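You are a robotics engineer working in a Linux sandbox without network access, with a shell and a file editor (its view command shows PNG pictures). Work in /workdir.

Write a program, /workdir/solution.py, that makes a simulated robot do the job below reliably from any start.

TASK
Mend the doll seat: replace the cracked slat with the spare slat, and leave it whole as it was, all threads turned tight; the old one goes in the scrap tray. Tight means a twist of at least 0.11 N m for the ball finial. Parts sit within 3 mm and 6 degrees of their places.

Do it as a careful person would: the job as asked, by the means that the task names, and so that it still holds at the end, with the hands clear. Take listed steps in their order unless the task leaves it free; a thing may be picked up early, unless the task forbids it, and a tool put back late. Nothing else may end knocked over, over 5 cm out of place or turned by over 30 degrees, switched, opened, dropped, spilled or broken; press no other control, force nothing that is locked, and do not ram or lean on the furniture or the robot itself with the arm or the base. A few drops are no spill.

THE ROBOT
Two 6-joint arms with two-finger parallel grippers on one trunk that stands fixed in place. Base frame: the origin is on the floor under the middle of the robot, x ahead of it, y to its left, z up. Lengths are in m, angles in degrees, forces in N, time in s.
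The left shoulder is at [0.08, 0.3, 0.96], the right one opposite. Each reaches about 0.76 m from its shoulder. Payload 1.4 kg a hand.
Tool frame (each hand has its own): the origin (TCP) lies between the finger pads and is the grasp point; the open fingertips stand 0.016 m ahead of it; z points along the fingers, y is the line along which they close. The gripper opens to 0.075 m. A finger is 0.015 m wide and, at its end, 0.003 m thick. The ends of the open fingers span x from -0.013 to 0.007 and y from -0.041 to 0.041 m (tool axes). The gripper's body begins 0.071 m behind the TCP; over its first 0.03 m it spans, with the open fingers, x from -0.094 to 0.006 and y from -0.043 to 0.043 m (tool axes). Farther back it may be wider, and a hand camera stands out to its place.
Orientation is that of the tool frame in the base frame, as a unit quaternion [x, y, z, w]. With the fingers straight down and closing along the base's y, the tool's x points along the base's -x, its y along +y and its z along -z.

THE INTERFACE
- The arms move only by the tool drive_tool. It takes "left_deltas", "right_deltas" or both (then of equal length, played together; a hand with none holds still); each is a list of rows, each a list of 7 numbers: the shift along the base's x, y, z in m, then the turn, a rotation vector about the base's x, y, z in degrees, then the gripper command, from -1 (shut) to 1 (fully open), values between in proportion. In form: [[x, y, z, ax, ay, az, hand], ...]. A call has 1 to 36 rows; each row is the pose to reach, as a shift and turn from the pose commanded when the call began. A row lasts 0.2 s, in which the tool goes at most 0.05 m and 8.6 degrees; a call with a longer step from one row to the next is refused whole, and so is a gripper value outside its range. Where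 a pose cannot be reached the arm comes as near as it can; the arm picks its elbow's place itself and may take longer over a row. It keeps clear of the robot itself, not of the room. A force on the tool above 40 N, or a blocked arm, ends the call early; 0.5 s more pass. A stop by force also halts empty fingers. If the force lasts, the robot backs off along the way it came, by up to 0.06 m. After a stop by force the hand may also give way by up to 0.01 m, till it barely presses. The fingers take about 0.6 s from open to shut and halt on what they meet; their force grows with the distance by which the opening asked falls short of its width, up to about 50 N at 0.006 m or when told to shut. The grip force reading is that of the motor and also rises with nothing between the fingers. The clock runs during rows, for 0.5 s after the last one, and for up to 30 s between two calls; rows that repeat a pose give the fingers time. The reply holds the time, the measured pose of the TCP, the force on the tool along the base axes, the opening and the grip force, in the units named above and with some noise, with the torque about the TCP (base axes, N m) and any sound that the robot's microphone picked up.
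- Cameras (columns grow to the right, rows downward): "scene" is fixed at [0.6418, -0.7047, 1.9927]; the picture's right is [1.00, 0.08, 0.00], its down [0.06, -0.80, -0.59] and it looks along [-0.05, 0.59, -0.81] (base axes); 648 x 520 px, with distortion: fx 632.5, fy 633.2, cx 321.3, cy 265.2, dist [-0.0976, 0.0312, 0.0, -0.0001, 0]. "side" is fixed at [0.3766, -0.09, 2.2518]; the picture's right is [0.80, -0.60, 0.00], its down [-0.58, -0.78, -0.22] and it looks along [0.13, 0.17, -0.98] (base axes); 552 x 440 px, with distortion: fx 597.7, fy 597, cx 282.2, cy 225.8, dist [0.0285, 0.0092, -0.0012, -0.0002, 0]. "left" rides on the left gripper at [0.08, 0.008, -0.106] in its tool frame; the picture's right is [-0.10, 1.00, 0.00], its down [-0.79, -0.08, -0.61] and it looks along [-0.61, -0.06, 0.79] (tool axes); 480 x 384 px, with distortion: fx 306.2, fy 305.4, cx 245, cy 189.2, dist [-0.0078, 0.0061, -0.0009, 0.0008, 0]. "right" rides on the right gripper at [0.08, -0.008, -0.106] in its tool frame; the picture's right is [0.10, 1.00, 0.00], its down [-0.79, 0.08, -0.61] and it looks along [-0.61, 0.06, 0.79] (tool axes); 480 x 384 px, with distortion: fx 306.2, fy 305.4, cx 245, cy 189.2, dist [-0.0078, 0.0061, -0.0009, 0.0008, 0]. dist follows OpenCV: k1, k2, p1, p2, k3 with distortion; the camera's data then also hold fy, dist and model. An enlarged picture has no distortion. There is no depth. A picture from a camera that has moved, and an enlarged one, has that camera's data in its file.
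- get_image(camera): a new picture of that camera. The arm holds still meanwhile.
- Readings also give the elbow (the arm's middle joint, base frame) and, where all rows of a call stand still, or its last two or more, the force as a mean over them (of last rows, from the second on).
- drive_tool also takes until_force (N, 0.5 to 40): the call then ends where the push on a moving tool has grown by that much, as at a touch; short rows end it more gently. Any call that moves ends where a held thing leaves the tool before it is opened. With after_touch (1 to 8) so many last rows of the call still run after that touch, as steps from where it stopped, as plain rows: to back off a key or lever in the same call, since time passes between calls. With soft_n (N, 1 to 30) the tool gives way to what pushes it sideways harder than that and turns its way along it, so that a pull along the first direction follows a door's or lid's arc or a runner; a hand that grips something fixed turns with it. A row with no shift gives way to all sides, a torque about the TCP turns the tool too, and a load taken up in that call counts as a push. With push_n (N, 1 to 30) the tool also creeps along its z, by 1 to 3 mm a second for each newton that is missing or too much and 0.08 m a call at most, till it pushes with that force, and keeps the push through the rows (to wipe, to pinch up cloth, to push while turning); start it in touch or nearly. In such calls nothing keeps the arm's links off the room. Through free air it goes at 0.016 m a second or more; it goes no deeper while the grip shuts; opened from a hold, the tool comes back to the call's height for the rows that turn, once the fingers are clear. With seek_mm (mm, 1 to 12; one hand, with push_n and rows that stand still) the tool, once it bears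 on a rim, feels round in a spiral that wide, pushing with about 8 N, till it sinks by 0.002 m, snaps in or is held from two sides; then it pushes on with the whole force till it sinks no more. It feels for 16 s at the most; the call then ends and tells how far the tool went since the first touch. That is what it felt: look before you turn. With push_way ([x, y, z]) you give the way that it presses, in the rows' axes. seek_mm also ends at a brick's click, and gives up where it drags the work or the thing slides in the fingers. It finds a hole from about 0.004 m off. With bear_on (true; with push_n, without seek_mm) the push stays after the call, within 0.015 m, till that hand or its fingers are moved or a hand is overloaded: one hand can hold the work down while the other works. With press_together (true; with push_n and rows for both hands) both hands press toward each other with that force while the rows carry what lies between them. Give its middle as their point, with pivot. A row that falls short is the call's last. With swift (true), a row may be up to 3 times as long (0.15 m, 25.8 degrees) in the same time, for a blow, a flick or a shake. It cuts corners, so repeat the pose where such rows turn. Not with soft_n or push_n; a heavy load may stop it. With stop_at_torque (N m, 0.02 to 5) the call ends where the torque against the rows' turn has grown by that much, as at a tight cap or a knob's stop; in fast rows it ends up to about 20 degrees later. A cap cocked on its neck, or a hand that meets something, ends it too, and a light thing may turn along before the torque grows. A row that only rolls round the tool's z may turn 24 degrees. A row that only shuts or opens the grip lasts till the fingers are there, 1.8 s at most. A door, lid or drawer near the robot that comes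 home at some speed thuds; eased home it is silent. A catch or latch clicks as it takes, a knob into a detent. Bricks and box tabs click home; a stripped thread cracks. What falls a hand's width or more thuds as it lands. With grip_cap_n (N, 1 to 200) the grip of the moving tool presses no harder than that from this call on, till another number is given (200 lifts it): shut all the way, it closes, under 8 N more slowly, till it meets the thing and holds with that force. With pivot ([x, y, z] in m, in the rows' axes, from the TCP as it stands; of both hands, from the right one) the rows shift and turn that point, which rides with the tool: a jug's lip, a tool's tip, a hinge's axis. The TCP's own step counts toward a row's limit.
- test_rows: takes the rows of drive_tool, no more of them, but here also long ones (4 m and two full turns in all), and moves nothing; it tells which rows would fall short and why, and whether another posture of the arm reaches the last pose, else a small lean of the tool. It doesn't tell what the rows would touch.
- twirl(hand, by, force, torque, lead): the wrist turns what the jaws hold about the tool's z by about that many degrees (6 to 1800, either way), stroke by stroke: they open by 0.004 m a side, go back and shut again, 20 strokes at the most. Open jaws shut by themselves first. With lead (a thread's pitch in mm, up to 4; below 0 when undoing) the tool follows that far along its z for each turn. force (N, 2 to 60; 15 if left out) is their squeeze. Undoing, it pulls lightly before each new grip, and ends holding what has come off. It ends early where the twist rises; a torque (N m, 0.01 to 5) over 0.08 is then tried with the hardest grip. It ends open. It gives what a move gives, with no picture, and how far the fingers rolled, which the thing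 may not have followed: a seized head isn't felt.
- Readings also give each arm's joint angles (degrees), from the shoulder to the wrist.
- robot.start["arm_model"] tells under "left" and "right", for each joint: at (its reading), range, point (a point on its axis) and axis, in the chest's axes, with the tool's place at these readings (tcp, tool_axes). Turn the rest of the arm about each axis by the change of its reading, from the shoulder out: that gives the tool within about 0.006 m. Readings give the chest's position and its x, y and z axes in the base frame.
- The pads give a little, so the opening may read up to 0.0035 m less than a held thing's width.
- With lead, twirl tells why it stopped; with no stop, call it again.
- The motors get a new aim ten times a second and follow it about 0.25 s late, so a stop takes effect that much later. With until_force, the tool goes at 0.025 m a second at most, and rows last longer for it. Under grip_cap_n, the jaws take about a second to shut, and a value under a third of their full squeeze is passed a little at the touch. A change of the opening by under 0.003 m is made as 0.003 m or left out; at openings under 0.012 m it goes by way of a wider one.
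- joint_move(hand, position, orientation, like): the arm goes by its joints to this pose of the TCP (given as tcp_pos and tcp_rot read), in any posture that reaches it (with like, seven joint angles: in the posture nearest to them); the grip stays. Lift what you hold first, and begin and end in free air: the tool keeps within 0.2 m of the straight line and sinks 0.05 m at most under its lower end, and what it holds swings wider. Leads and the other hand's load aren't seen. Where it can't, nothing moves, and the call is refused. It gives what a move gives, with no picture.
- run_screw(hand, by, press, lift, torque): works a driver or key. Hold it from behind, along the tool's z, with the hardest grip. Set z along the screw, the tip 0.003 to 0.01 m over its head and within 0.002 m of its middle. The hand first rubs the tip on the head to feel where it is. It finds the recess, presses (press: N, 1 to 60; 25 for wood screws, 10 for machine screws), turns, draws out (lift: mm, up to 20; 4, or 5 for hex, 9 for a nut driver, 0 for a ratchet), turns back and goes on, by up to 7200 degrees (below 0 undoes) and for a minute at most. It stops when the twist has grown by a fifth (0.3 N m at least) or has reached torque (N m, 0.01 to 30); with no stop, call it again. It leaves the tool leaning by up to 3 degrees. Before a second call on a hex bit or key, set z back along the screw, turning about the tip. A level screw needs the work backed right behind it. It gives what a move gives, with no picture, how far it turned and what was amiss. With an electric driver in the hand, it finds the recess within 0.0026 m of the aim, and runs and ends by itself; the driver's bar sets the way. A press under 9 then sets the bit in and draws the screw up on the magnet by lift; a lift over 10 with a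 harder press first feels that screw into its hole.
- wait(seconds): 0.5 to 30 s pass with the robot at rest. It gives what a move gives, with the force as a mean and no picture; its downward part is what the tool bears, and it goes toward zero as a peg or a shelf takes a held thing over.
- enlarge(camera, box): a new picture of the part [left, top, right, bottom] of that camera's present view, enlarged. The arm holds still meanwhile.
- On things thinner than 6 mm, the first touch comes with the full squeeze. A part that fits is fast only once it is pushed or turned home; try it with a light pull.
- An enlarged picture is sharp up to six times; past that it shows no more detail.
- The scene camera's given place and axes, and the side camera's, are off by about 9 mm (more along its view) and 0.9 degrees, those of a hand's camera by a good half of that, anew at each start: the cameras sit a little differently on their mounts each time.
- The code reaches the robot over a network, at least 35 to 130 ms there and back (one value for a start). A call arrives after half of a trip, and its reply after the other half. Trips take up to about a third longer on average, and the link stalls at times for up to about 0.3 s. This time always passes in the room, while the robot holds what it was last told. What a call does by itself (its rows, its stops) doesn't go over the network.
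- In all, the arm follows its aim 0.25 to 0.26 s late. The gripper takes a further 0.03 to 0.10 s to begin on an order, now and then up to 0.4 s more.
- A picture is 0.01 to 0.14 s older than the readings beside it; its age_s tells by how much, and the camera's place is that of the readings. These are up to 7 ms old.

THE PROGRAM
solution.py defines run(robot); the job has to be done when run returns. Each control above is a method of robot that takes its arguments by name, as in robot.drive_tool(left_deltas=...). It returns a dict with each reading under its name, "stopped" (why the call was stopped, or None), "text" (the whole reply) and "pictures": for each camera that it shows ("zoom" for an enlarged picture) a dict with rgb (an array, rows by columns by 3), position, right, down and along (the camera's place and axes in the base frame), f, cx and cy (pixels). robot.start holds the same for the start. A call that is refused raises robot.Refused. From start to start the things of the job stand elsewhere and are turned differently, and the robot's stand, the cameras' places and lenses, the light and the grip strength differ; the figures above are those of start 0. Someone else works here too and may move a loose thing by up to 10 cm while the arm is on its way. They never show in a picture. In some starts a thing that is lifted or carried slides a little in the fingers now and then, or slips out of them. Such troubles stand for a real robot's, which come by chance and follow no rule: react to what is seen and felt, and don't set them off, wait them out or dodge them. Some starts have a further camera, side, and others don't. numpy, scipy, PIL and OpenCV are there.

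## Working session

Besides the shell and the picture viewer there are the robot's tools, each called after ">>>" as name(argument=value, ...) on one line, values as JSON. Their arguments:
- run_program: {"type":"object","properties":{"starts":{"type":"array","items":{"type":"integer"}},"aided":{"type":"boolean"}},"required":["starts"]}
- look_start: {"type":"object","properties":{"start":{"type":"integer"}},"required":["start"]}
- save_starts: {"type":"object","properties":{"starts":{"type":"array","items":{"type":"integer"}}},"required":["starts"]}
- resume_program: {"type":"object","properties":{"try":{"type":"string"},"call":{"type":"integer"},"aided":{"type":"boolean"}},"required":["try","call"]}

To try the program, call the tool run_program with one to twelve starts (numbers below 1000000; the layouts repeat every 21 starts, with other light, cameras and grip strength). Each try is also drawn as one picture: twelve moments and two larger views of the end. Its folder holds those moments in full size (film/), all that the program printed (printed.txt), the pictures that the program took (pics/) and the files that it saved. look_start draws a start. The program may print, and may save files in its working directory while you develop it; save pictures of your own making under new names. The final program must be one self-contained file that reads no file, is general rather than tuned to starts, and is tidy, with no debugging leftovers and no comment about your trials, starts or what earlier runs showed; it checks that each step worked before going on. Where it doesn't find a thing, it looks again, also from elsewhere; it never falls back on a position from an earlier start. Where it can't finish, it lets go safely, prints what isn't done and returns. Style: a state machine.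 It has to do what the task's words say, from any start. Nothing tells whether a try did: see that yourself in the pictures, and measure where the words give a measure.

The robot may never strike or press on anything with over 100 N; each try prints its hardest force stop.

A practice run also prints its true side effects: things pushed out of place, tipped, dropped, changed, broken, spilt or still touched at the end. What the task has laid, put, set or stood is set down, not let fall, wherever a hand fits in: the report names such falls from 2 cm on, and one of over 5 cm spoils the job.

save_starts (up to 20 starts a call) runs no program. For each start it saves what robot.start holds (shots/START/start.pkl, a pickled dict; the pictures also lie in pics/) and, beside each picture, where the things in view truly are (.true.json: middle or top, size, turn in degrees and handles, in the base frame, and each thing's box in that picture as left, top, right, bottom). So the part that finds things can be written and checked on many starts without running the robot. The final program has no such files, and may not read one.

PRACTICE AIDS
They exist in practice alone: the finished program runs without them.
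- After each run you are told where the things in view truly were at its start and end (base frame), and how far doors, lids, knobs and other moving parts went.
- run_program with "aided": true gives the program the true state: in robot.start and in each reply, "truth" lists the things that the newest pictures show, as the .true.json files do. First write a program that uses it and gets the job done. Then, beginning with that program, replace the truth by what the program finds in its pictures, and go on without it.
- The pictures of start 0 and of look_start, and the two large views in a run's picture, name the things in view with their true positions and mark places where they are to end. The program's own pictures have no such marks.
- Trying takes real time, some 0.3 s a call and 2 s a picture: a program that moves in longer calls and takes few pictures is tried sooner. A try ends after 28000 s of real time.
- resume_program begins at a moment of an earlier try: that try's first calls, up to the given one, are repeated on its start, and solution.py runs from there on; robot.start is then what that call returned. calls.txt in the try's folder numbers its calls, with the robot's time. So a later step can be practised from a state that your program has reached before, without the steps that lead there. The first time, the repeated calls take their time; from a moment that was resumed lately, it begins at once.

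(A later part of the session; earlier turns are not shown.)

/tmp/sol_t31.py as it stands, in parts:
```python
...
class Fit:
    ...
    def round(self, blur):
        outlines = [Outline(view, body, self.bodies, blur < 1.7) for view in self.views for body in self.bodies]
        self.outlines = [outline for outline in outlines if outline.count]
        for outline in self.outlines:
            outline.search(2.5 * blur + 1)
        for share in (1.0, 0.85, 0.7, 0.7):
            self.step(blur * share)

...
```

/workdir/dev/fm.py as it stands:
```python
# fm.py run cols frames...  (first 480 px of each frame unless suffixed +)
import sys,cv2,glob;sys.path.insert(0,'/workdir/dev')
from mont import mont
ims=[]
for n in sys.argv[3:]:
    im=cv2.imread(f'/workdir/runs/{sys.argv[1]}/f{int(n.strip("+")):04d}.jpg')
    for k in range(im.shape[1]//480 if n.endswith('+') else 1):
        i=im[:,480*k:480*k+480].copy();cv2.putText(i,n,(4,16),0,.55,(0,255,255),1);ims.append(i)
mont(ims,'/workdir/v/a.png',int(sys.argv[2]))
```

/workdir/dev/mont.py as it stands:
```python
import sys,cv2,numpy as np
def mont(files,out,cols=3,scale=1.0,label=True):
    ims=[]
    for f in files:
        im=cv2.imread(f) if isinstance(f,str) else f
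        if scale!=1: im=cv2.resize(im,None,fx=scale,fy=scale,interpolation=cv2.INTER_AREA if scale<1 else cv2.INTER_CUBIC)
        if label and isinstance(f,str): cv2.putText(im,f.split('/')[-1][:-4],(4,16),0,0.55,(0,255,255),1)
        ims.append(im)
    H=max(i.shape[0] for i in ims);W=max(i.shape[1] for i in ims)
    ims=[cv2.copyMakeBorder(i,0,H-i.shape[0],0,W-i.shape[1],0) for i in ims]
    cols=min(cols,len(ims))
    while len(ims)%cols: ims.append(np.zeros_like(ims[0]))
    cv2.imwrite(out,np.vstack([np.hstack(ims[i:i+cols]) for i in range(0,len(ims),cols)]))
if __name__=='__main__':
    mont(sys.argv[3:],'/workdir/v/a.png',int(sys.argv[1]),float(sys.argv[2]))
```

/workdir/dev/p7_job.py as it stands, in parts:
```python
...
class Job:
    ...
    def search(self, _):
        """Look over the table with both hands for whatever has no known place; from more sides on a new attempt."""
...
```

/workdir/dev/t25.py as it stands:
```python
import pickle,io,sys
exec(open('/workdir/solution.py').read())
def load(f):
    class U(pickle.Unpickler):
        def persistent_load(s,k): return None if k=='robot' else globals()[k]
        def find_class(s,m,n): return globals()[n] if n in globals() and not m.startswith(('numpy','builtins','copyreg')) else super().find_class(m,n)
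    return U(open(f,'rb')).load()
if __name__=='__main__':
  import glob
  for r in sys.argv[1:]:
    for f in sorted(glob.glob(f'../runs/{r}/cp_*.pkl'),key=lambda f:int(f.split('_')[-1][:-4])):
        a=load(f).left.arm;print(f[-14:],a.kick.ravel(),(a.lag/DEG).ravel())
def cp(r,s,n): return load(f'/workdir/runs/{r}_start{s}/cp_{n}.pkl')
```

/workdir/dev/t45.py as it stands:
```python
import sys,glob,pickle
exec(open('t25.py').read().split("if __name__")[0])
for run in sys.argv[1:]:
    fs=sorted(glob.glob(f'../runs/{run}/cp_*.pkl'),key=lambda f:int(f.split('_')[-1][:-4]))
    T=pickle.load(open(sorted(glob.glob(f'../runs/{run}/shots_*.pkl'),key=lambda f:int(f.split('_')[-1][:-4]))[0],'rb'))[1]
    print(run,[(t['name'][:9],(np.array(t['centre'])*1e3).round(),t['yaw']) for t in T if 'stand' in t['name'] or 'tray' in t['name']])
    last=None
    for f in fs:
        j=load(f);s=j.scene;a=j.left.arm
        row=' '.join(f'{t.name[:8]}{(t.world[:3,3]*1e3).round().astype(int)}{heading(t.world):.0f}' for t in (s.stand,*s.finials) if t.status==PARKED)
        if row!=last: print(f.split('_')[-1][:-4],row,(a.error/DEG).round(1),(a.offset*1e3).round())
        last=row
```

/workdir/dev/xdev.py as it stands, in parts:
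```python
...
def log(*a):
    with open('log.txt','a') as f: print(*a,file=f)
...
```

```bash
cd /workdir/dev; cat > t46.py <<'E'
import sys,re,numpy as np
for run in sys.argv[1:]:
    L=open(f'../runs/{run}/log.txt').read().split('\n');bel=None;out=[];tag=''
    for l in L:
        if l.startswith('## cp'): tag=l[6:30]
        m=re.search(r'seat \[ *([-\d.]+) +([-\d.]+) *\] (-?\d+)',l)
        if m: bel=[float(x) for x in m.groups()]
        m=re.search(r"'doll se', (-?\d+), (-?\d+), \d+, ([-\d.]+)",l)
        if m and bel:
            x,y,h=map(float,m.groups());a=np.radians(h);t=(x-59*np.sin(a),y+59*np.cos(a),h)
            out.append((tag,t,bel))
    t0=np.array(out[0][1]);d=np.array([np.array(b)-t for _,t,b in out]);mv=np.array([np.array(t)-t0 for _,t,b in out])
    print(run,'max belief err',np.hypot(*d[:,:2].T).max().round(),np.abs(d[:,2]).max(),'max move',np.hypot(*mv[:,:2].T).max().round(),np.abs(mv[:,2]).max(),'end move',mv[-1].round(),'end err',d[-1].round())
    if len(sys.argv)==2:
        for i in range(0,len(out),3): print(out[i][0],mv[i].round(),d[i].round())
E
python3 t46.py $(cd ../runs; ls -d 053_*); python3 t46.py 053_start14
```

```text
053_start1 max belief err 11.0 3.0 max move 11.0 4.0 end move [ 8.  3. -3.] end err [7. 3. 1.]
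053_start10 max belief err 20.0 6.0 max move 21.0 7.0 end move [-15. -14.   6.] end err [10.  9.  4.]
053_start11 max belief err 11.0 3.0 max move 9.0 3.0 end move [-5. -6.  2.] end err [-5.  6. -1.]
053_start14 max belief err 34.0 19.0 max move 36.0 20.0 end move [-28. -20.  16.] end err [20. 24. -3.]
053_start17 max belief err 11.0 1.0 max move 10.0 2.0 end move [-10.  -0.   2.] end err [1. 5. 0.]
053_start18 max belief err 12.0 1.0 max move 3.0 3.0 end move [-1. -1.  3.] end err [ 8. -5.  0.]
053_start3 max belief err 16.0 3.0 max move 23.0 8.0 end move [15. 16. -7.] end err [ 0. -0.  0.]
053_start4 max belief err 15.0 3.0 max move 28.0 5.0 end move [4. 1. 2.] end err [10.  6.  0.]
053_start6 max belief err 14.0 3.0 max move 17.0 3.0 end move [-2. 16.  0.] end err [2. 8. 1.]
053_start7 max belief err 11.0 4.0 max move 29.0 13.0 end move [ 17.  16. -13.] end err [ 0. -0.  1.]
053_start8 max belief err 14.0 2.0 max move 9.0 2.0 end move [7. 5. 0.] end err [ 6. -3.  0.]
053_start9 max belief err 8.0 3.0 max move 20.0 5.0 end move [15. 13. -5.] end err [-0.  2.  1.]
053_start14 max belief err 34.0 19.0 max move 36.0 20.0 end move [-28. -20.  16.] end err [20. 24. -3.]
39 remove right finial t [0. 0. 0.] [3. 2. 1.]
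39 remove right finial t [-3.  3.  1.] [4. 3. 1.]
39 remove right finial t [-5.  5.  2.] [4. 2. 1.]
39 remove right finial t [-5.  5.  2.] [4. 3. 1.]
39 remove right finial t [-6.  7.  3.] [5. 1. 0.]
39 remove right finial t [-6. 14.  4.] [4. 1. 0.]
39 remove right finial t [-6. 14.  4.] [5. 1. 0.]
246 remove left finial t [-7. 12.  4.] [4. 1. 1.]
246 remove left finial t [-7.  9.  3.] [4. 2. 1.]
246 remove left finial t [-8.  0.  2.] [6. 6. 0.]
246 remove left finial t [-24. -13.  15.] [ 24.  13. -14.]
246 remove left finial t [-28. -17.  20.] [ 27.  16. -19.]
246 remove left finial t [-29. -19.  19.] [21. 20. -4.]
246 remove left finial t [-29. -19.  19.] [21. 21. -4.]
435 remove top rail t=74 [-28. -19.  19.] [20. 21. -4.]
584 remove middle slat t [-27. -19.  19.] [20. 24. -4.]
692 remove cracked slat  [-28. -19.  19.] [20. 23. -4.]
692 remove cracked slat  [-27. -19.  19.] [19. 22. -4.]
923 fit spare slat t=151 [-27. -20.  18.] [18. 25. -3.]
923 fit spare slat t=151 [-27. -21.  18.] [18. 26. -3.]
923 fit spare slat t=151 [-27. -19.  19.] [17. 26. -4.]
1200 fit top slat t=1803 [-27. -18.  19.] [20. 27. -4.]
1200 fit top slat t=1803 [-29. -19.  18.] [20. 28. -4.]
1317 fit top rail t=1911 [-29. -19.  18.] [21. 25. -3.]
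1424 tighten left finial [-30. -18.  18.] [22. 23. -4.]
1424 tighten left finial [-29. -20.  17.] [22. 24. -3.]
1424 tighten left finial [-29. -19.  17.] [22. 23. -3.]
1424 tighten left finial [-28. -19.  17.] [21. 23. -4.]
1424 tighten left finial [-28. -19.  17.] [21. 23. -4.]
1424 tighten left finial [-28. -19.  17.] [21. 23. -4.]
1424 tighten left finial [-28. -19.  17.] [21. 23. -4.]
1424 tighten left finial [-28. -20.  17.] [21. 24. -4.]
1424 tighten left finial [-28. -20.  16.] [20. 24. -3.]
```

```bash
cd /workdir; awk '/cp 246 remove left/,/cp 417/' runs/053_start14/log.txt | cut -c1-170 | sed -n 55,140p
```

```text
588 height 184.27 3.0 30 120
      truth ('doll se', 425, 110, 815, -82.0, 0) ('ball fi', 422, 342, 744, -69.0, 0) ('ball fi', 493, 47, 919, -90.0, 0)
      look#348 [-0.1 -0.2  1.   1.4  0.3 -1.4] seat [493. 125.] -84 seat:21/21 tray:76/77 toprai:28/28 leftfi:41/41
601 align [ 0.78 -0.66 -0.34 -0.09  0.06 -0.34]
601 height 184.35 3.33 36 130
      truth ('doll se', 427, 109, 815, -83.0, 0) ('ball fi', 422, 342, 744, -69.0, 0) ('ball fi', 494, 45, 919, 29.0, 0)
      look#353 [-0.3 -0.1  1.   1.6 -0.1 -1.4] seat [494. 123.] -86 seat:17/18 tray:72/72 toprai:9/29 leftfi:39/39
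614 align [-1.37 -3.8   0.76  0.26 -0.3   0.01]
      look#358 [ 0.3  0.   1.3  1.5 -0.  -1.2] seat [495. 122.] -86 seat:16/16 tray:63/65 toprai:8/26 leftfi:39/42
618 align [ 0.1  -0.03 -0.92  1.36 -1.1   0.53]
618 height 184.95 3.69 36 130
      truth ('doll se', 415, 91, 815, -72.0, 0) ('ball fi', 422, 342, 744, -69.0, 0) ('ball fi', 493, 41, 919, 159.0, 0)
      look#363 [ 0.5 -0.4  1.4  1.   0.1 -0.4] seat [494. 123.] -86 seat:16/16 tray:70/71 toprai:8/25 leftfi:38/39
632 align [-1.08  0.21 -0.38  0.41  0.54 -0.58]
632 height 185.8 4.06 36 130
      truth ('doll se', 414, 91, 815, -72.0, 0) ('ball fi', 422, 342, 744, -69.0, 0) ('ball fi', 493, 41, 920, -71.0, 0)
      look#368 [ 0.5 -0.5  1.4  1.   0.4 -0.9] seat [494. 122.] -86 tray:96/97 toprai:1/2 leftfi:36/37
645 align [ 1.91 -0.89 -0.42 -0.34  0.7   0.6 ]
      look#371 [ 0.5 -0.4  1.4  1.   0.3 -0.9] seat [494. 122.] -86 tray:92/93 toprai:1/2 leftfi:38/39
648 align [-1.04  0.4  -0.57  0.03  1.26  0.69]
648 height 186.28 4.42 30 110
      truth ('doll se', 412, 83, 815, -67.0, 0) ('ball fi', 422, 342, 744, -69.0, 0) ('ball fi', 494, 39, 920, 59.0, 0)
      look#376 [ 0.6 -0.5  1.4  1.   0.4 -0.9] seat [494. 121.] -86 tray:96/96 toprai:1/2 leftfi:39/40
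660 align [-0.47  1.32 -0.69  0.05  0.46  0.  ]
660 height 186.43 4.72 30 110
      truth ('doll se', 413, 82, 815, -67.0, 0) ('ball fi', 422, 342, 744, -69.0, 0) ('ball fi', 495, 38, 920, 168.0, 0)
      look#381 [ 0.6 -0.5  1.4  0.9  0.5 -0.9] seat [494. 121.] -86 tray:102/102 toprai:1/2 leftfi:37/38
672 align [-1.08 -0.53  0.41  0.04  0.2  -0.14]
672 height 186.54 5.03 30 110
      truth ('doll se', 412, 82, 815, -68.0, 0) ('ball fi', 422, 342, 744, -69.0, 0) ('ball fi', 494, 37, 921, -82.0, 0)
      look#386 [ 0.7 -0.5  1.3  0.9  0.6 -1. ] seat [494. 121.] -86 tray:94/94 toprai:1/2 leftfi:39/40
684 align [-0.49  0.71  0.46 -0.14  0.18  0.29]
684 height 186.58 5.33 30 110
      truth ('doll se', 412, 82, 815, -68.0, 0) ('ball fi', 422, 342, 744, -69.0, 0) ('ball fi', 494, 37, 921, 27.0, 0)
      look#389 [ 3.1 -1.7  1.9  0.  -0.2 -2.7] seat [487. 123.] -73 seat:18/18 tray:86/92 middle:39/39 topsla:40/40 toprai:61/61 leftfi:29/29
      look#391 [ 2.9 -1.7  1.9  0.1 -0.8 -2.5] seat [487. 123.] -72 seat:18/18 tray:90/93 middle:41/42 topsla:41/42 toprai:143/146 leftfi:102/117
      look#393 [ 2.9 -1.7  1.9  0.1 -0.8 -2.5] seat [487. 123.] -72 seat:18/18 tray:85/93 middle:40/40 topsla:40/40 toprai:139/145 leftfi:100/115
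691 seen 5.64 [-0.16 -0.99  6.96]
      truth ('doll se', 411, 81, 815, -68.0, 0) ('ball fi', 422, 342, 744, -69.0, 0) ('ball fi', 493, 36, 921, 134.0, 0)
      look#396 [ 3.2 -1.3  2.4  0.7  0.2 -1.5] seat [487. 124.] -72 tray:145/155 toprai:2/3 leftfi:39/39
698 align [-1.94 -0.17  0.41 -1.36 -1.23 -1.25]
698 height 186.17 5.64 30 90
      truth ('doll se', 411, 81, 815, -68.0, 0) ('ball fi', 422, 342, 744, -69.0, 0) ('ball fi', 493, 37, 921, 134.0, 0)
      look#399 [ 4.  -1.7  2.4  0.2 -0.2 -1.4] seat [487. 123.] -72 seat:14/14 tray:105/109 middle:34/34 topsla:42/42 toprai:61/61 leftfi:29/29
      look#401 [ 3.9 -1.7  2.4  0.3 -0.4 -1.3] seat [487. 123.] -72 seat:14/14 tray:104/108 middle:37/38 topsla:43/43 toprai:140/153 leftfi:100/112
      look#403 [ 3.9 -1.7  2.4  0.3 -0.4 -1.3] seat [487. 123.] -72 seat:14/14 tray:104/107 middle:36/37 topsla:43/43 toprai:140/151 leftfi:97/103
704 seen 5.88 [-0.34 -1.16  7.63]
      truth ('doll se', 412, 81, 815, -68.0, 0) ('ball fi', 422, 342, 744, -69.0, 0) ('ball fi', 493, 37, 922, -139.0, 0)
      look#406 [ 4.  -1.6  2.6  0.6  0.4 -0.8] seat [487. 124.] -72 tray:158/165 toprai:2/2 leftfi:44/44
711 align [-1.79  0.09  1.47 -0.79 -0.36 -0.6 ]
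711 height 186.7 5.88 30 90
      truth ('doll se', 411, 81, 815, -68.0, 0) ('ball fi', 422, 342, 744, -69.0, 0) ('ball fi', 493, 36, 922, -139.0, 0)
      look#409 [ 4.5 -1.9  2.5  0.4 -0.1 -0.9] seat [487. 123.] -72 seat:15/15 tray:93/102 middle:41/41 topsla:47/47 toprai:59/61 leftfi:27/27
      look#411 [ 4.5 -1.9  2.5  0.4 -0.1 -0.8] seat [487. 123.] -72 seat:16/16 tray:95/101 middle:40/40 topsla:47/47 toprai:132/146 leftfi:102/110
      look#413 [ 4.5 -1.9  2.5  0.4 -0.1 -0.9] seat [487. 123.] -73 seat:17/17 tray:93/98 middle:40/40 topsla:46/46 toprai:136/148 leftfi:99/107
717 seen 6.13 [-0.07 -1.    7.48]
      truth ('doll se', 412, 81, 815, -68.0, 0) ('ball fi', 422, 342, 744, -69.0, 0) ('ball fi', 493, 36, 922, -51.0, 1)
      look#416 [ 4.5 -1.9  2.5  0.4 -0.2 -0.8] seat [487. 123.] -72 seat:46/46 tray:90/95 middle:26/26 topsla:38/38 toprai:154/161 leftfi:105/112
720 lift 17.5
      truth ('doll se', 412, 81, 815, -68.0, 0) ('ball fi', 422, 342, 744, -69.0, 0) ('ball fi', 493, 36, 932, -51.0, 1)
## cp 417 park left finial t=722.5
```

```bash
cd /workdir; awk '/fit left finial/,0' runs/053_start10/log.txt | grep -v "stops so far" | cut -c1-210 | head -130
```

```text
## cp 1196 fit left finial t=1705.1
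      look#1199 [-4.1 -0.7  1.4 -6.8  1.2 -4.9] seat [445.  85.] -70 seat:9/11 tray:76/107 toprai:52/60 leftfi:16/28
      look#1201 [-4.4 -0.7  1.3 -6.8  0.7 -5. ] seat [445.  85.] -69 seat:26/26 tray:112/139 middle:36/36 topsla:44/44 toprai:57/59 leftfi:14/28
      look#1203 [-4.5 -0.7  1.3 -6.8  0.6 -4.9] seat [445.  85.] -69 seat:61/66 tray:121/147 middle:38/38 topsla:43/43 toprai:153/160 leftfi:35/111
1716 align [-0.62 -6.03  0.49 -0.62 -0.92  0.29]
      look#1205 [-4.5 -0.7  1.3 -6.8  0.6 -5. ] seat [445.  85.] -69 seat:28/29 tray:115/140 middle:40/40 topsla:40/40 toprai:60/63 leftfi:18/29
1719 align [ 0.83 -0.94 -1.07 -0.73 -0.58 -0.1 ]
      look#1212 [-4.5 -0.7  1.3 -6.7  0.6 -4.9] seat [445.  85.] -69 seat:29/29 tray:117/142 middle:39/39 topsla:40/40 toprai:60/62 leftfi:15/28
1726 align [-0.05  1.13 -1.03  0.3  -0.17 -0.17]
1728 sink 12.1 of 14.0
1730 sink 3.9 of 14.0
      look#1217 [-4.6 -0.8  1.3 -6.7  0.5 -5. ] seat [445.  85.] -69 seat:29/30 tray:139/170 middle:60/60 topsla:41/41 toprai:123/140 leftfi:27/111 spares:3/3
1731 PECK [-0.49  1.1  -6.46] spot [-14.36   0.55] cot 2.15 drop 0.00 next [ 0.9 -0. ]
      truth ('doll se', 379, 61, 815, -74.0, 0) ('ball fi', 355, 402, 744, -47.0, 0) ('ball fi', 450, 7, 921, -39.0, 76)
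1742 sink 11.3 of 14.3
1744 sink 0.2 of 14.3
      look#1230 [-4.5 -0.8  1.2 -6.7  0.5 -4.9] seat [445.  85.] -69 seat:45/67 tray:125/153 middle:37/37 topsla:41/42 toprai:140/141 leftfi:38/95
1744 PECK [12.97  1.4  -7.04] spot [-4.09  0.49] cot 2.57 drop 0.40 next [ 1. -0.]
      truth ('doll se', 379, 61, 815, -74.0, 0) ('ball fi', 355, 402, 744, -47.0, 0) ('ball fi', 462, 10, 920, -31.0, 72)
1761 sink 8.4 of 14.5
1762 sink 0.2 of 14.5
      look#1247 [-4.7 -0.8  1.3 -6.6  0.3 -4.9] seat [446.  86.] -69 seat:56/68 tray:122/150 middle:24/24 topsla:41/41 toprai:142/148 leftfi:36/95
1763 PECK [17.34  0.57 -6.54] spot [ 0.42 -0.5 ] cot 2.73 drop 0.35 next [ 1.6 -0. ]
      truth ('doll se', 379, 61, 815, -74.0, 0) ('ball fi', 355, 402, 744, -47.0, 0) ('ball fi', 467, 10, 920, -40.0, 77)
1773 sink 5.7 of 14.5
1775 sink 0.1 of 14.5
      look#1259 [-4.6 -0.8  1.2 -6.6  0.3 -4.9] seat [445.  86.] -69 seat:44/52 tray:115/145 middle:6/6 topsla:29/29 toprai:139/141 leftfi:32/105
1776 PECK [19.87 -1.47 -3.58] spot [ 9.58 -2.09] cot 2.87 drop 0.00 next [ 1.1 -0. ]
      truth ('doll se', 379, 61, 815, -74.0, 0) ('ball fi', 355, 402, 744, -47.0, 0) ('ball fi', 470, 8, 923, -40.0, 77)
1792 sink 9.9 of 14.5
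1794 sink 0.2 of 14.5
      look#1276 [-4.6 -0.8  1.2 -6.6  0.3 -4.9] seat [445.  86.] -69 seat:48/55 tray:138/166 middle:29/29 topsla:39/39 toprai:123/130 leftfi:34/88
1795 PECK [14.15 -3.76 -5.5 ] spot [ 1.   -4.55] cot 2.61 drop 0.46 next [ 1.7 -0. ]
      truth ('doll se', 379, 61, 815, -74.0, 0) ('ball fi', 355, 402, 744, -47.0, 0) ('ball fi', 466, 4, 921, -45.0, 79)
1810 sink 8.5 of 14.5
1812 sink 0.2 of 14.5
      look#1293 [-4.5 -0.8  1.2 -6.6  0.5 -5. ] seat [446.  86.] -69 seat:47/66 tray:127/160 middle:30/30 topsla:40/40 toprai:135/143 leftfi:37/88
1813 PECK [14.84 -0.11 -7.7 ] spot [-0.62 -1.2 ] cot 2.67 drop 1.90 next [ 0.3 -0. ]
      truth ('doll se', 379, 61, 815, -74.0, 0) ('ball fi', 355, 402, 744, -47.0, 0) ('ball fi', 466, 7, 919, -43.0, 79)
## cp 1295 tighten left finial t=1819.2
   REPLY 1296 heard thud
      look#1298 [-4.4 -0.7  1.2 -6.6  0.  -5.3] seat [446.  85.] -70 seat:23/24 tray:73/100 middle:47/47 topsla:41/41 toprai:51/57 leftfi:16/41 spares:2/2
1825 align [-1.51 -1.78  2.14 -0.09 -0.39  0.9 ]
      look#1305 [-4.3 -0.7  1.1 -6.6 -0.  -5.5] seat [446.  86.] -70 seat:22/25 tray:71/100 middle:52/52 topsla:40/40 toprai:48/55 leftfi:18/39 spares:6/6
1832 align [-0.34 -0.69  1.62  0.47 -0.81  1.04]
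1832 height 186.69 5.85 30 90
      truth ('doll se', 379, 61, 815, -74.0, 0) ('ball fi', 355, 402, 744, -47.0, 0) ('ball fi', 495, -154, 732, -134.0, 73)
TROUBLE 1834.5 tighten Missing('the left finial is not between the fingers') ['tighten', 'screw', 'stroke', 'clasp']
## cp 1306 recover  t=1834.5
## cp 1314 search left finial t=1850.0
## cp 1367 shots t=1937.6
      truth ('ball fi', 495, -154, 732, -134.0, 73) ('cracked', 671, -61, 728, 119.0, 90)
1938 find left finial 26 42 3 [119. 538. 742.] 78 -4
TROUBLE 1937.6 search Missing('the left finial is not to be seen') ['search']
## cp 1367 recover  t=1937.6
## cp 1375 search left finial t=1979.9
## cp 1437 shots t=2084.6
      truth ('ball fi', 495, -154, 732, -134.0, 73) ('cracked', 671, -61, 728, 119.0, 90)
2085 find left finial 86 112 7 [227. 673. 726.] 81 130
## cp 1437 fetch left finial t=2084.6
2085 fetch by left [-10.94   0.    20.6    0.   -77.     0.  ]
   REPLY 1440 stopped stopped in row 21 (left hand): the arm was blocked (forearm on something outside); the commanded pose is now the measured one
   REPLY 1440 the left forearm leant on something, up to 36 N 
   REPLY 1440 hardest press of base, trunk or arm so far 36 N
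   REPLY 1440 stopped in row 21 (left hand) the arm was blocked (forearm on something outside); the commanded pose is now the measured one
   REPLY 1441 hardest press of base, trunk or arm so far 36 N
TROUBLE 2122.1 fetch Trouble('the left arm was stopped: stopped in row 21 (left hand): the arm was blocked (forearm on something outside); the commanded pose is now the me ['fetch', 'take', 'close_on', 'travel'
## cp 1441 recover  t=2122.1
   REPLY 1442 hardest press of base, trunk or arm so far 36 N
   REPLY 1443 the left forearm leant on something, up to 9 N 
   REPLY 1443 hardest press of base, trunk or arm so far 36 N
   REPLY 1444 hardest press of base, trunk or arm so far 36 N
   REPLY 1445 hardest press of base, trunk or arm so far 36 N
   REPLY 1446 hardest press of base, trunk or arm so far 36 N
   REPLY 1447 hardest press of base, trunk or arm so far 36 N
   REPLY 1448 hardest press of base, trunk or arm so far 36 N
   REPLY 1449 hardest press of base, trunk or arm so far 36 N
## cp 1449 fetch left finial t=2137.6
2138 fetch by left [-10.87   0.    17.15  -0.   -95.    -0.  ]
   REPLY 1452 hardest press of base, trunk or arm so far 36 N
   REPLY 1453 hardest press of base, trunk or arm so far 36 N
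   REPLY 1454 hardest press of base, trunk or arm so far 36 N
      look#1455 [-4.2 -0.9  1.2 -6.6  0.9 -5.5] seat [444.  86.] -69 leftfi:9/19
   REPLY 1456 stopped stopped in row 12 (left hand): the force on the tool passed its limit at 40 N (the readings are from after the stop); the commanded pose is now the measured one
   REPLY 1456 hardest press of base, trunk or arm so far 36 N
   REPLY 1456 stopped in row 12 (left hand) the force on the tool passed its limit at 40 N (the readings are from after the stop); the commanded pose is now the measured one
   REPLY 1457 hardest press of base, trunk or arm so far 36 N
TROUBLE 2150.5 fetch Trouble('the left arm was stopped: stopped in row 12 (left hand): the force on the tool passed its limit at 40 N (the readings are from after the stop ['fetch', 'take', 'close_on', 'travel'
## cp 1457 recover  t=2150.5
   REPLY 1458 hardest press of base, trunk or arm so far 36 N
   REPLY 1459 hardest press of base, trunk or arm so far 36 N
   REPLY 1460 hardest press of base, trunk or arm so far 36 N
   REPLY 1461 hardest press of base, trunk or arm so far 36 N
   REPLY 1462 hardest press of base, trunk or arm so far 36 N
   REPLY 1463 hardest press of base, trunk or arm so far 36 N
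   REPLY 1464 hardest press of base, trunk or arm so far 36 N
   REPLY 1465 hardest press of base, trunk or arm so far 36 N
## cp 1465 fetch left finial t=2166.2
2166 fetch by left [ -11.05    0.     19.14 -132.71    0.    121.61]
   REPLY 1469 hardest press of base, trunk or arm so far 36 N
   REPLY 1470 hardest press of base, trunk or arm so far 36 N
   REPLY 1471 hardest press of base, trunk or arm so far 36 N
      look#1472 [-4.2 -0.9  1.2 -6.6  0.9 -5.5] seat [444.  86.] -69 stand:64/80 rightf:12/12 leftfi:6/18
TROUBLE 2175.3 fetch Missing('the left finial is not to be seen') ['fetch', 'take', 'close_on', 'travel', 'look', 'look']
## cp 1472 recover  t=2175.3
   REPLY 1473 hardest press of base, trunk or arm so far 36 N
   REPLY 1474 hardest press of base, trunk or arm so far 36 N
   REPLY 1475 hardest press of base, trunk or arm so far 36 N
   REPLY 1476 hardest press of base, trunk or arm so far 36 N
   REPLY 1477 hardest press of base, trunk or arm so far 36 N
   REPLY 1478 hardest press of base, trunk or arm so far 36 N
   REPLY 1479 hardest press of base, trunk or arm so far 36 N
   REPLY 1480 hardest press of base, trunk or arm so far 36 N
## cp 1480 search left finial t=2191.8
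   REPLY 1481 hardest press of base, trunk or arm so far 36 N
   REPLY 1482 hardest press of base, trunk or arm so far 36 N
   REPLY 1484 hardest press of base, trunk or arm so far 36 N
   REPLY 1485 hardest press of base, trunk or arm so far 36 N
   REPLY 1487 hardest press of base, trunk or arm so far 36 N
   REPLY 1488 hardest press of base, trunk or arm so far 36 N
   REPLY 1490 hardest press of base, trunk or arm so far 36 N
   REPLY 1491 hardest press of base, trunk or arm so far 36 N
   REPLY 1493 hardest press of base, trunk or arm so far 36 N
   REPLY 1494 hardest press of base, trunk or arm so far 36 N
   REPLY 1496 hardest press of base, trunk or arm so far 36 N
   REPLY 1497 hardest press of base, trunk or arm so far 36 N
   REPLY 1499 hardest press of base, trunk or arm so far 36 N
   REPLY 1500 hardest press of base, trunk or arm so far 36 N
   REPLY 1502 hardest press of base, trunk or arm so far 36 N
   REPLY 1503 hardest press of base, trunk or arm so far 36 N
```

```bash
cd /workdir; awk '/fetch left finial/,0' runs/053_start11/log.txt | grep -v "stops so far" | cut -c1-210 | head -40; grep -B6 -A3 "TROUBLE" runs/053_start8/log.txt runs/053_start1/log.txt -h | cut -c1-200
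```

```text
## cp 1147 fetch left finial t=1490.4
1490 fetch by left [ -0.5   -4.9   24.18  26.36 -29.21  81.12]
      look#1152 [-0.6 -1.9  0.3 -0.6 -1.8  3.6] seat [476. 170.] -59 
      look#1154 [-0.6 -1.9  0.3 -0.6 -1.8  3.6] seat [476. 170.] -59 leftfi:3/37
TROUBLE 1500.8 fetch Missing('the left finial is not to be seen') ['fetch', 'take', 'close_on', 'travel', 'look', 'look']
## cp 1154 recover  t=1500.8
## cp 1162 search left finial t=1515.4
## cp 1215 shots t=1597.3
      truth ('ball fi', 503, 572, 734, 52.0, 139) ('cracked', 661, -27, 728, 116.0, 90)
1597 find left finial 14 97 9 [511. 109. 918.] 0 -59
1597 find left finial 30 36 4 [218. 757. 798.] 75 120
## cp 1215 fetch left finial t=1597.3
1597 fetch by left [-10.87   0.    17.15  -0.   -95.    -0.  ]
      look#1221 [-0.6 -1.8 -0.1 -1.  -2.4  3.4] seat [476. 164.] -60 leftfi:10/20
      look#1223 [-0.7 -1.7 -0.  -0.9 -3.   3.7] seat [476. 164.] -60 leftfi:6/8
1638 align [-70.11  65.34 -54.22   6.22   7.19  11.76]
   REPLY 1224 stopped stopped in row 19 (left hand): the force on the tool passed its limit at 40 N (the readings are from after the stop); the commanded pose is now the measured one
   REPLY 1224 stopped in row 19 (left hand) the force on the tool passed its limit at 40 N (the readings are from after the stop); the commanded pose is now the measured one
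TROUBLE 1643.3 fetch Trouble('the left arm was stopped: stopped in row 19 (left hand): the force on the tool passed its limit at 40 N (the readings are from after the stop ['fetch', 'take', 'close_on', 'align',
## cp 1225 recover  t=1643.3
## cp 1233 fetch left finial t=1658.3
1658 fetch by left [  -9.99    0.     14.4    -0.   -110.     -0.  ]
      look#1240 [-1.1 -1.6  0.2 -0.8 -3.1  3.7] seat [476. 164.] -60 leftfi:13/21
   REPLY 1241 stopped stopped in row 10 (left hand): the force on the tool passed its limit at 40 N (the readings are from after the stop); the commanded pose is now the measured one
   REPLY 1241 stopped in row 10 (left hand) the force on the tool passed its limit at 40 N (the readings are from after the stop); the commanded pose is now the measured one
TROUBLE 1669.1 fetch Trouble('the left arm was stopped: stopped in row 10 (left hand): the force on the tool passed its limit at 40 N (the readings are from after the stop ['fetch', 'take', 'close_on', 'travel'
## cp 1242 recover  t=1669.1
## cp 1250 fetch left finial t=1683.8
1684 fetch by left [-10.94   0.    20.6    0.   -77.     0.  ]
   REPLY 1255 stopped stopped in row 21 (left hand): the arm was blocked (forearm on something outside); the commanded pose is now the measured one
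   REPLY 1255 the left forearm leant on something, up to 44 N 
   REPLY 1255 hardest press of base, trunk or arm so far 39 N
   REPLY 1255 stopped in row 21 (left hand) the arm was blocked (forearm on something outside); the commanded pose is now the measured one
   REPLY 1256 the left forearm leant on something, up to 12 N 
   REPLY 1256 hardest press of base, trunk or arm so far 39 N
TROUBLE 1691.0 fetch Trouble('the left arm was stopped: stopped in row 21 (left hand): the arm was blocked (forearm on something outside); the commanded pose is now the me ['fetch', 'take', 'close_on', 'travel'
## cp 1256 recover  t=1691.0
   REPLY 1257 hardest press of base, trunk or arm so far 39 N
   REPLY 1258 hardest press of base, trunk or arm so far 39 N
   REPLY 1259 hardest press of base, trunk or arm so far 39 N
      look#487 [ 3.4 -0.5  3.2  0.4  0.2 -4.7] seat [392. 101.] -6 cracke:33/33
      look#494 [ 3.4 -0.5  3.2  0.4  0.2 -4.7] seat [392. 101.] -6 cracke:155/169
## cp 494 scrap cracked slat t=903.2
903 tray place [  0.     0.     0.     0.     0.   170.24] 0.013352854655671337
      look#497 [ 3.4 -0.5  3.2  0.4  0.2 -4.7] seat [392. 101.] -6 cracke:71/72
      look#499 [ 3.4 -0.5  3.2  0.4  0.2 -4.7] seat [392. 101.] -6 tray:35/203 cracke:49/69
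TROUBLE 916.7 scrap Missing('the scrap tray is not to be seen') ['scrap', 'lay_in_tray', 'travel', 'look', 'look']
## cp 499 recover  t=916.7
## cp 504 search scrap tray t=925.2
## cp 557 shots t=1014.2
--
1935 align [ 5.08  1.13 -5.25  0.16 -1.13  0.32]
      look#1331 [-0.7  1.3 -2.   1.4  2.1 -1.3] seat [502. 102.] -52 seat:48/52 stand:158/158 rightf:15/22
1936 align [ 4.97  1.23 -5.14 -0.08 -1.08 -0.42]
      look#1333 [-0.7  1.3 -2.   1.3  2.1 -1.3] seat [502. 102.] -52 seat:46/52 stand:156/157 rightf:16/21
1939 align [ 4.94  1.13 -5.09 -0.08 -1.   -0.32]
      look#1335 [-0.8  1.3 -2.   1.4  2.1 -1.2] seat [502. 102.] -52 seat:47/54 stand:157/157 rightf:17/21
TROUBLE 1940.0 fetch Trouble('the left hand does not get where it should') ['fetch', 'take', 'close_on', 'align']
## cp 1335 recover  t=1940.0
## cp 1343 fetch right finial t=1954.6
1955 fetch by left [  1.01  -1.95  25.82  10.25  -6.22 117.12]
```

```bash
cd /workdir; awk '/park left finial/,/remove top rail/' runs/053_start10/log.txt | cut -c1-170; awk '/fetch left finial/,/fit left finial/' runs/053_start10/log.txt | cut -c1-170 | head -30; cd dev; python3 t45.py 053_start10 | tail -12 | cut -c1-170
```

```text
## cp 406 park left finial t=766.8
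767 place [100.   290.     0.    -0.05  -0.   -16.84]
      look#411 [-2.3  0.  -0.1 -6.1  0.2 -4.8] seat [450.  91.] -71 leftfi:28/28
      look#413 [-2.3  0.  -0.1 -6.1  0.2 -4.8] seat [450.  91.] -71 leftfi:28/28
      look#415 [-2.3  0.  -0.1 -6.1  0.2 -4.8] seat [450.  91.] -71 leftfi:94/111
      look#417 [-2.3  0.  -0.1 -6.1  0.2 -4.8] seat [450.  91.] -71 leftfi:27/27
781 align [-0.97 -0.75 -0.14  0.07 -0.36  0.41]
783 sink 15.1 of 13.8
784 sink 2.6 of 13.8
      look#421 [-2.3  0.  -0.1 -6.1  0.2 -4.8] seat [450.  91.] -71 leftfi:26/27
785 down [ 1.33  0.09  0.72 -1.34  1.94 -0.37]
      truth ('ball fi', 354, 400, 744, -47.0, 0) ('ball fi', 482, 517, 736, -25.0, 2)
      look#424 [-2.3  0.1 -0.2 -5.9  0.2 -4.8] seat [450.  91.] -71 leftfi:33/38
## cp 424 remove top rail t=788.7
## cp 1166 fetch left finial t=1670.9
1671 fetch by left [  0.03  -4.92  24.18  28.3  -28.13  87.08]
      look#1171 [-4.6 -0.  -0.7 -5.6  1.  -4.6] seat [447.  86.] -69 
      look#1173 [-4.5  0.2  0.2 -5.7  0.2 -4.1] seat [447.  86.] -69 leftfi:23/34
1682 align [ 9.77  6.49 -7.7   1.25 -0.17  0.05]
      look#1175 [-4.5  0.   0.4 -5.5  0.4 -4.2] seat [447.  86.] -69 leftfi:30/39
1684 align [ 1.2   4.61 -4.5  -0.14 -0.07  0.13]
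      look#1181 [-4.6  0.1  0.6 -5.1  0.3 -4.4] seat [447.  86.] -69 leftfi:32/38
1690 align [ 4.69  1.85 -8.44 -1.33 -0.59  0.23]
      look#1183 [-4.6  0.1  0.6 -5.1  0.9 -4.7] seat [447.  86.] -69 leftfi:33/40
1692 align [-1.34  1.69 -1.67 -0.76  0.03 -0.02]
      look#1185 [-4.6  0.1  0.7 -5.1  1.7 -5.2] seat [447.  86.] -69 leftfi:33/42
1693 align [-2.14  1.32 -2.32 -0.92 -0.16 -0.21]
      look#1192 [-4.6  0.1  0.7 -5.   1.7 -5.2] seat [447.  86.] -69 leftfi:34/42
1701 align [ 0.35  0.78  0.23 -1.56 -1.08  0.06]
      look#1194 [-4.6  0.   0.7 -5.1  2.2 -5.5] seat [447.  86.] -69 leftfi:21/31
      look#1196 [-4.6  0.   0.7 -5.1  2.2 -5.5] seat [447.  86.] -69 leftfi:14/29
## cp 1196 fit left finial t=1705.1
## cp 1437 fetch left finial t=2084.6
2085 fetch by left [-10.94   0.    20.6    0.   -77.     0.  ]
   REPLY 1440 stopped stopped in row 21 (left hand): the arm was blocked (forearm on something outside); the commanded pose is now the measured one
   REPLY 1440 the left forearm leant on something, up to 36 N 
   REPLY 1440 hardest press of base, trunk or arm so far 36 N
   REPLY 1440 stops so far 1
   REPLY 1440 stopped in row 21 (left hand) the arm was blocked (forearm on something outside); the commanded pose is now the measured one
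   REPLY 1441 hardest press of base, trunk or arm so far 36 N
   REPLY 1441 stops so far 1
TROUBLE 2122.1 fetch Trouble('the left arm was stopped: stopped in row 21 (left hand): the arm was blocked (forearm on something outside); the commanded pose is now the m
## cp 1441 recover  t=2122.1
   REPLY 1442 hardest press of base, trunk or arm so far 36 N
587 slat sta[206 400 720]-43 right fi[337 405 729]-140 left fin[469 529 720]-60 [-4.7 -0.5 -0.1 -5.6  0.6 -4.2] [-32. -25.   2.]
700 slat sta[206 400 720]-43 right fi[337 405 729]-140 left fin[470 529 720]-60 [-4.5 -0.7 -0.1 -5.5  1.  -4.5] [-33. -25.  -1.]
736 slat sta[207 400 720]-43 right fi[334 404 729]-140 left fin[468 529 720]-60 [-4.7 -0.9 -0.3 -5.4  0.4 -4.7] [-33. -24.   2.]
755 slat sta[207 400 720]-43 right fi[337 406 729]-140 left fin[468 528 720]-60 [-4.7 -0.7 -0.2 -5.6  0.5 -4.3] [-34. -25.   2.]
782 slat sta[206 400 720]-42 right fi[337 406 729]-140 left fin[470 529 720]-60 [-4.6 -0.4 -0.2 -5.8  0.2 -4. ] [-35. -26.   3.]
892 slat sta[206 401 720]-42 right fi[337 406 729]-140 left fin[468 528 720]-61 [-4.4  0.1 -0.7 -5.4  0.4 -4.3] [-34. -27.   4.]
985 slat sta[206 401 720]-42 right fi[337 405 729]-140 left fin[468 528 720]-61 [-4.8  0.3 -0.8 -5.5  0.3 -4.3] [-35. -29.   4.]
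1096 slat sta[206 401 720]-42 right fi[337 407 729]-140 left fin[467 528 720]-61 [-4.8  0.1 -0.5 -5.7  0.2 -3.9] [-34. -27.   3.]
1196 slat sta[206 401 720]-42 right fi[337 407 729]-140 [-4.6  0.   0.7 -5.1  2.2 -5.5] [-40. -37.  15.]
1437 slat sta[207 400 720]-43 right fi[338 406 729]-140 left fin[227 673 726]120 [-4.3 -0.7  1.1 -6.6 -0.  -5.5] [-34. -25.   3.]
1533 slat sta[207 400 720]-43 right fi[338 406 729]-140 left fin[208 676 730]64 [-4.2 -0.9  1.2 -6.6  0.9 -5.5] [-33. -25.   3.]
1542 slat sta[207 400 720]-43 right fi[338 406 729]-140 left fin[207 676 729]63 [-4.3 -1.1  1.  -7.  -0.3 -5.6] [-34. -25.   1.]
```

```bash
cd /workdir/dev; python3 fm.py 053_start10 4 424 1173 1175 1181 1183 1185 1192 1194 1196 1199 1201 1217
```

```text
(no output)
```

View /workdir/v/a.png

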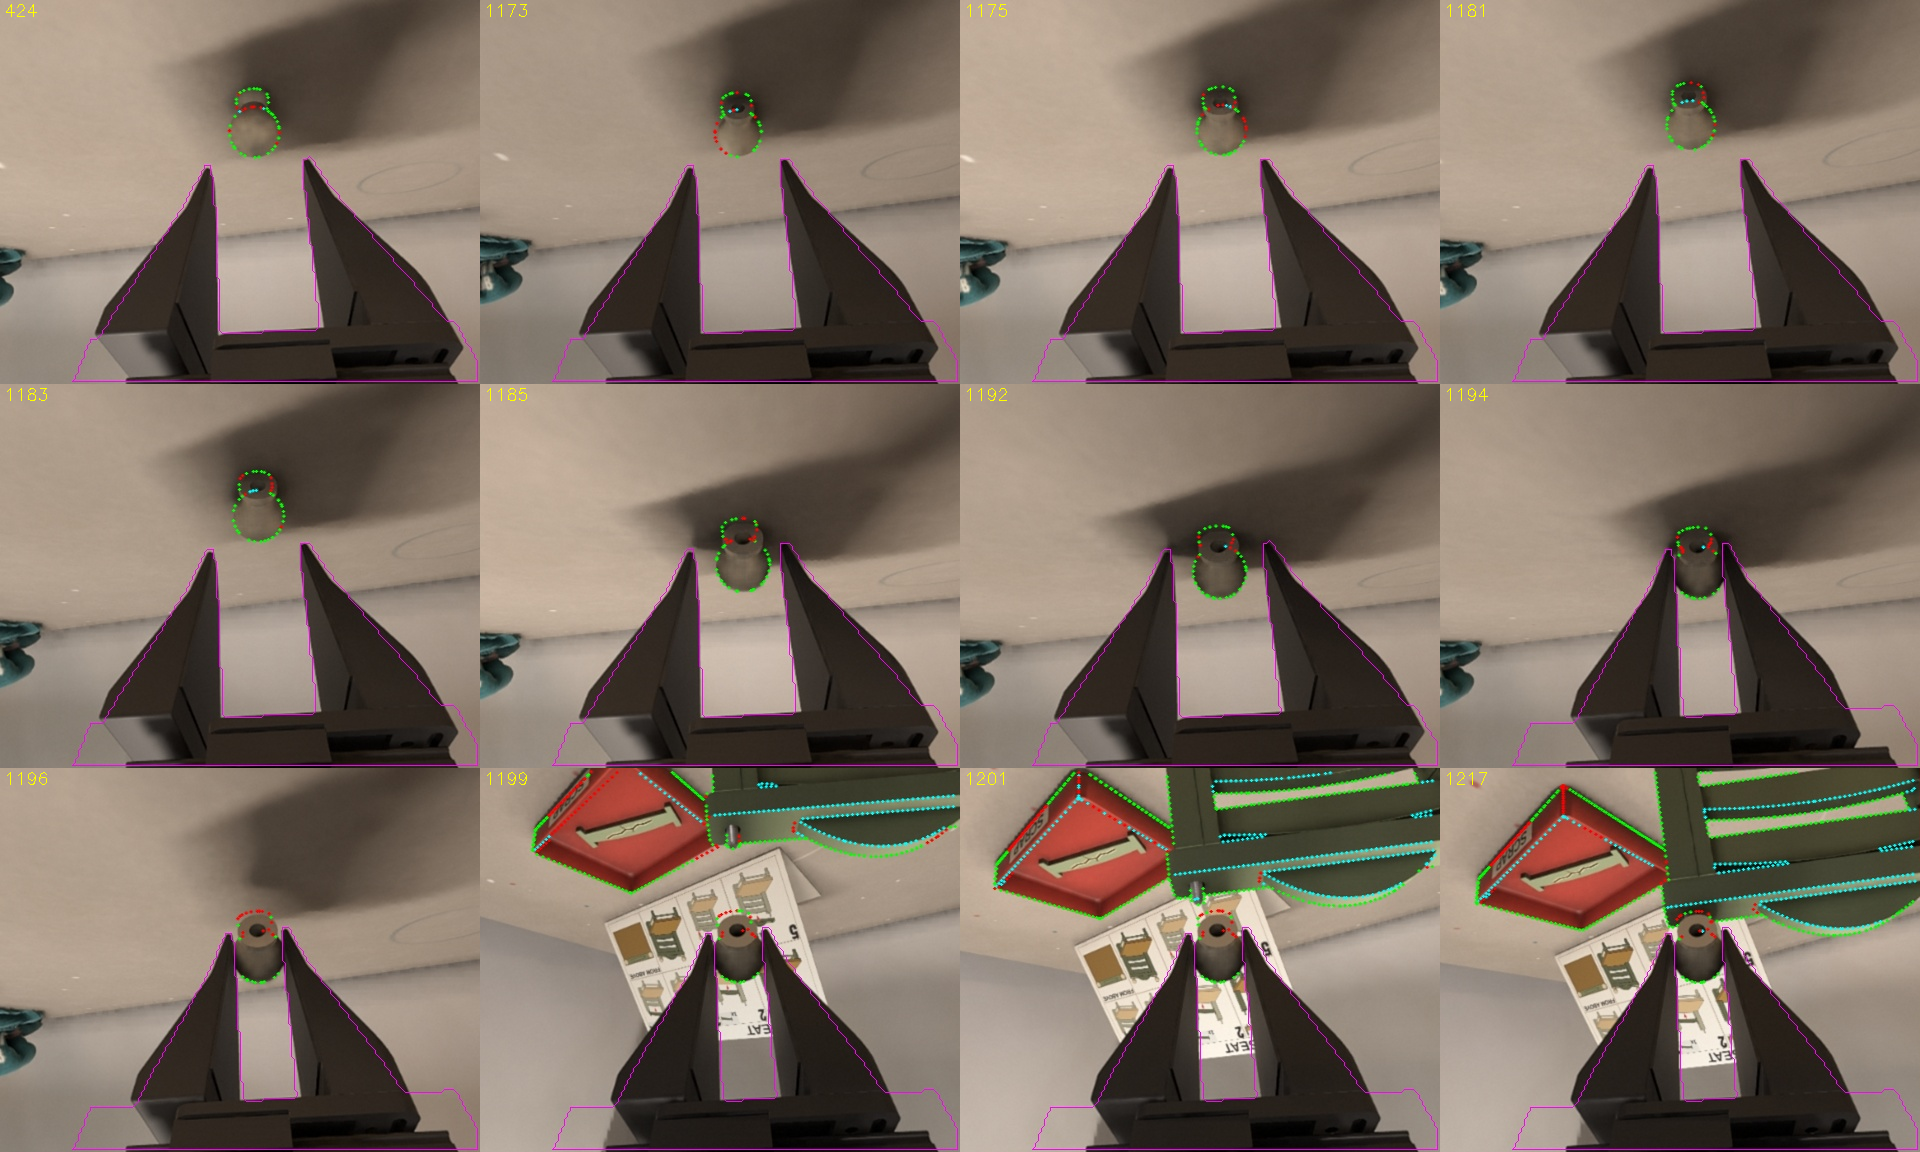

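```bash
cd /workdir; for s in 10 11; do echo == $s; awk '/remove top rail/,/fetch left finial/' runs/053_start$s/log.txt | grep -E "^## cp|leftfi|heard" | sed -E 's/\[[^]]*\] seat \[[^]]*\] -?[0-9]+//; s/(seat|stand|tray|lowest|middle|topsla|toprai|cracke|spares|rightf):[0-9]+\/[0-9]+ ?//g; s/ +/ /g' | tr '\n' ' ' | sed 's/## /\n/g' | cut -c1-260; done
```

```text
== 10

cp 424 remove top rail t=788.7 
cp 445 park top rail t=815.9  look#450 leftfi:5/15   look#455 leftfi:6/8  look#491 leftfi:5/20 
cp 491 remove top slat t=865.0 
cp 517 park top slat t=898.2  look#522 leftfi:1/15   look#524 leftfi:3/22  look#527 leftfi:4/22  look#529 leftfi:10/23  look#534 leftfi:2/21  look#537 leftfi:14/15 
cp 537 remove middle slat t=922.5 
cp 567 park middle slat t=960.9  look#572 leftfi:10/11   look#574 leftfi:16/18  look#577 leftfi:16/18  look#579 leftfi:14/15  look#584 leftfi:16/17  look#587 leftfi:16/17 
cp 587 remove cracked slat t=989.1 
cp 619 hand_over cracked slat t=1031.0 
cp 664 scrap cracked slat t=1085.2 
cp 677 recover t=1118.3 
cp 682 scrap cracked slat t=1126.4  look#685 leftfi:0/1 
cp 700 fetch spare slat t=1169.9  look#705 leftfi:10/10  
cp 736 park spare slat t=1209.2  look#741 leftfi:10/10   look#743 leftfi:2/2   look#746 leftfi:2/2  
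cp 755 fetch spare slat t=1232.3  look#760 leftfi:8/8   look#762 leftfi:13/13   look#769 leftfi:12/12   look#771 leftfi:10/10   look#778 leftfi:12/12   look#780 leftfi:12/12   look#782 leftfi:12/12  
cp 782 fit spare slat t=1263.9 
cp 870 fetch middle slat t=1354.0  look#875 leftfi:11/11  look#877 leftfi:14/15  look#879 leftfi:14/15  look#881 leftfi:15/16  look#888 leftfi:14/15  look#890 leftfi:15/16  look#892 leftfi:13/14 
cp 892 fit middle slat t=1380.9 
cp 958 fetch top slat t=1447.4  look#963 leftfi:15/15  look#965 leftfi:14/16  look#972 leftfi:13/14  look#974 leftfi:8/10  look#981 leftfi:8/9  look#983 leftfi:16/17  look#985 leftfi:15/16 
cp 985 fit top slat t=1478.7 
cp 1062 fetch top rail t=1557.7  look#1067 leftfi:11/12   look#1069 leftfi:13/13  look#1076 leftfi:15/18  look#1083 leftfi:11/12  look#1085 leftfi:15/19  look#1092 leftfi:13/16  look#1094 leftfi:4/4 
cp 1096 fit top rail t=1597.1 
cp 1166 fetch left finial t=1670.9 
== 11

cp 395 remove top rail t=717.1 
cp 414 park top rail t=740.1  look#419 leftfi:0/11  look#421 leftfi:2/4  look#424 leftfi:8/25 
cp 433 remove top slat t=760.8 
cp 461 park top slat t=792.9  look#466 leftfi:15/15   look#468 leftfi:25/26  look#471 leftfi:28/29  look#473 leftfi:24/25  look#478 leftfi:26/27  look#481 leftfi:24/26 
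cp 481 remove middle slat t=815.2 
cp 504 park middle slat t=843.9  look#509 leftfi:16/16   look#511 leftfi:21/22  look#514 leftfi:21/22  look#516 leftfi:23/24  look#521 leftfi:21/22  look#524 leftfi:24/24 
cp 524 remove cracked slat t=867.1 
cp 553 hand_over cracked slat t=900.5 
cp 575 scrap cracked slat t=931.4  look#580 leftfi:6/10  look#583 leftfi:10/13  look#588 leftfi:8/10 
cp 592 fetch spare slat t=974.8  look#597 leftfi:9/10  
cp 614 park spare slat t=999.2  look#619 leftfi:14/14   look#621 leftfi:9/10   look#624 leftfi:11/11   look#626 leftfi:6/6   look#633 leftfi:3/3   look#640 leftfi:8/9  
cp 640 fetch spare slat t=1029.0  look#645 leftfi:14/15   look#647 leftfi:16/18   look#654 leftfi:19/20   look#656 leftfi:11/11   look#663 leftfi:14/14   look#670 leftfi:14/14   look#672 leftfi:13/14   look#674 leftfi:16/17  
cp 674 fit spare slat t=1062.3 
cp 739 fetch middle slat t=1122.0  look#744 leftfi:18/18  look#746 leftfi:22/23  look#748 leftfi:22/23  look#750 leftfi:23/24  look#757 leftfi:26/26  look#759 leftfi:23/24  look#761 leftfi:26/26 
cp 761 fit middle slat t=1146.1 
cp 827 fetch top slat t=1205.9  look#832 leftfi:12/13  look#834 leftfi:25/25  look#841 leftfi:21/24  look#843 leftfi:28/29  look#850 leftfi:26/28  look#853 leftfi:28/30  look#855 leftfi:28/31  look#857 leftfi:23/24 
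cp 857 fit top slat t=1236.5 
cp 1022 fetch top rail t=1379.2  look#1027 leftfi:14/14  look#1031 leftfi:4/4  look#1035 leftfi:14/15  look#1042 leftfi:3/4 
cp 1046 fit top rail t=1405.1 
cp 1147 fetch left finial t=1490.4 
```

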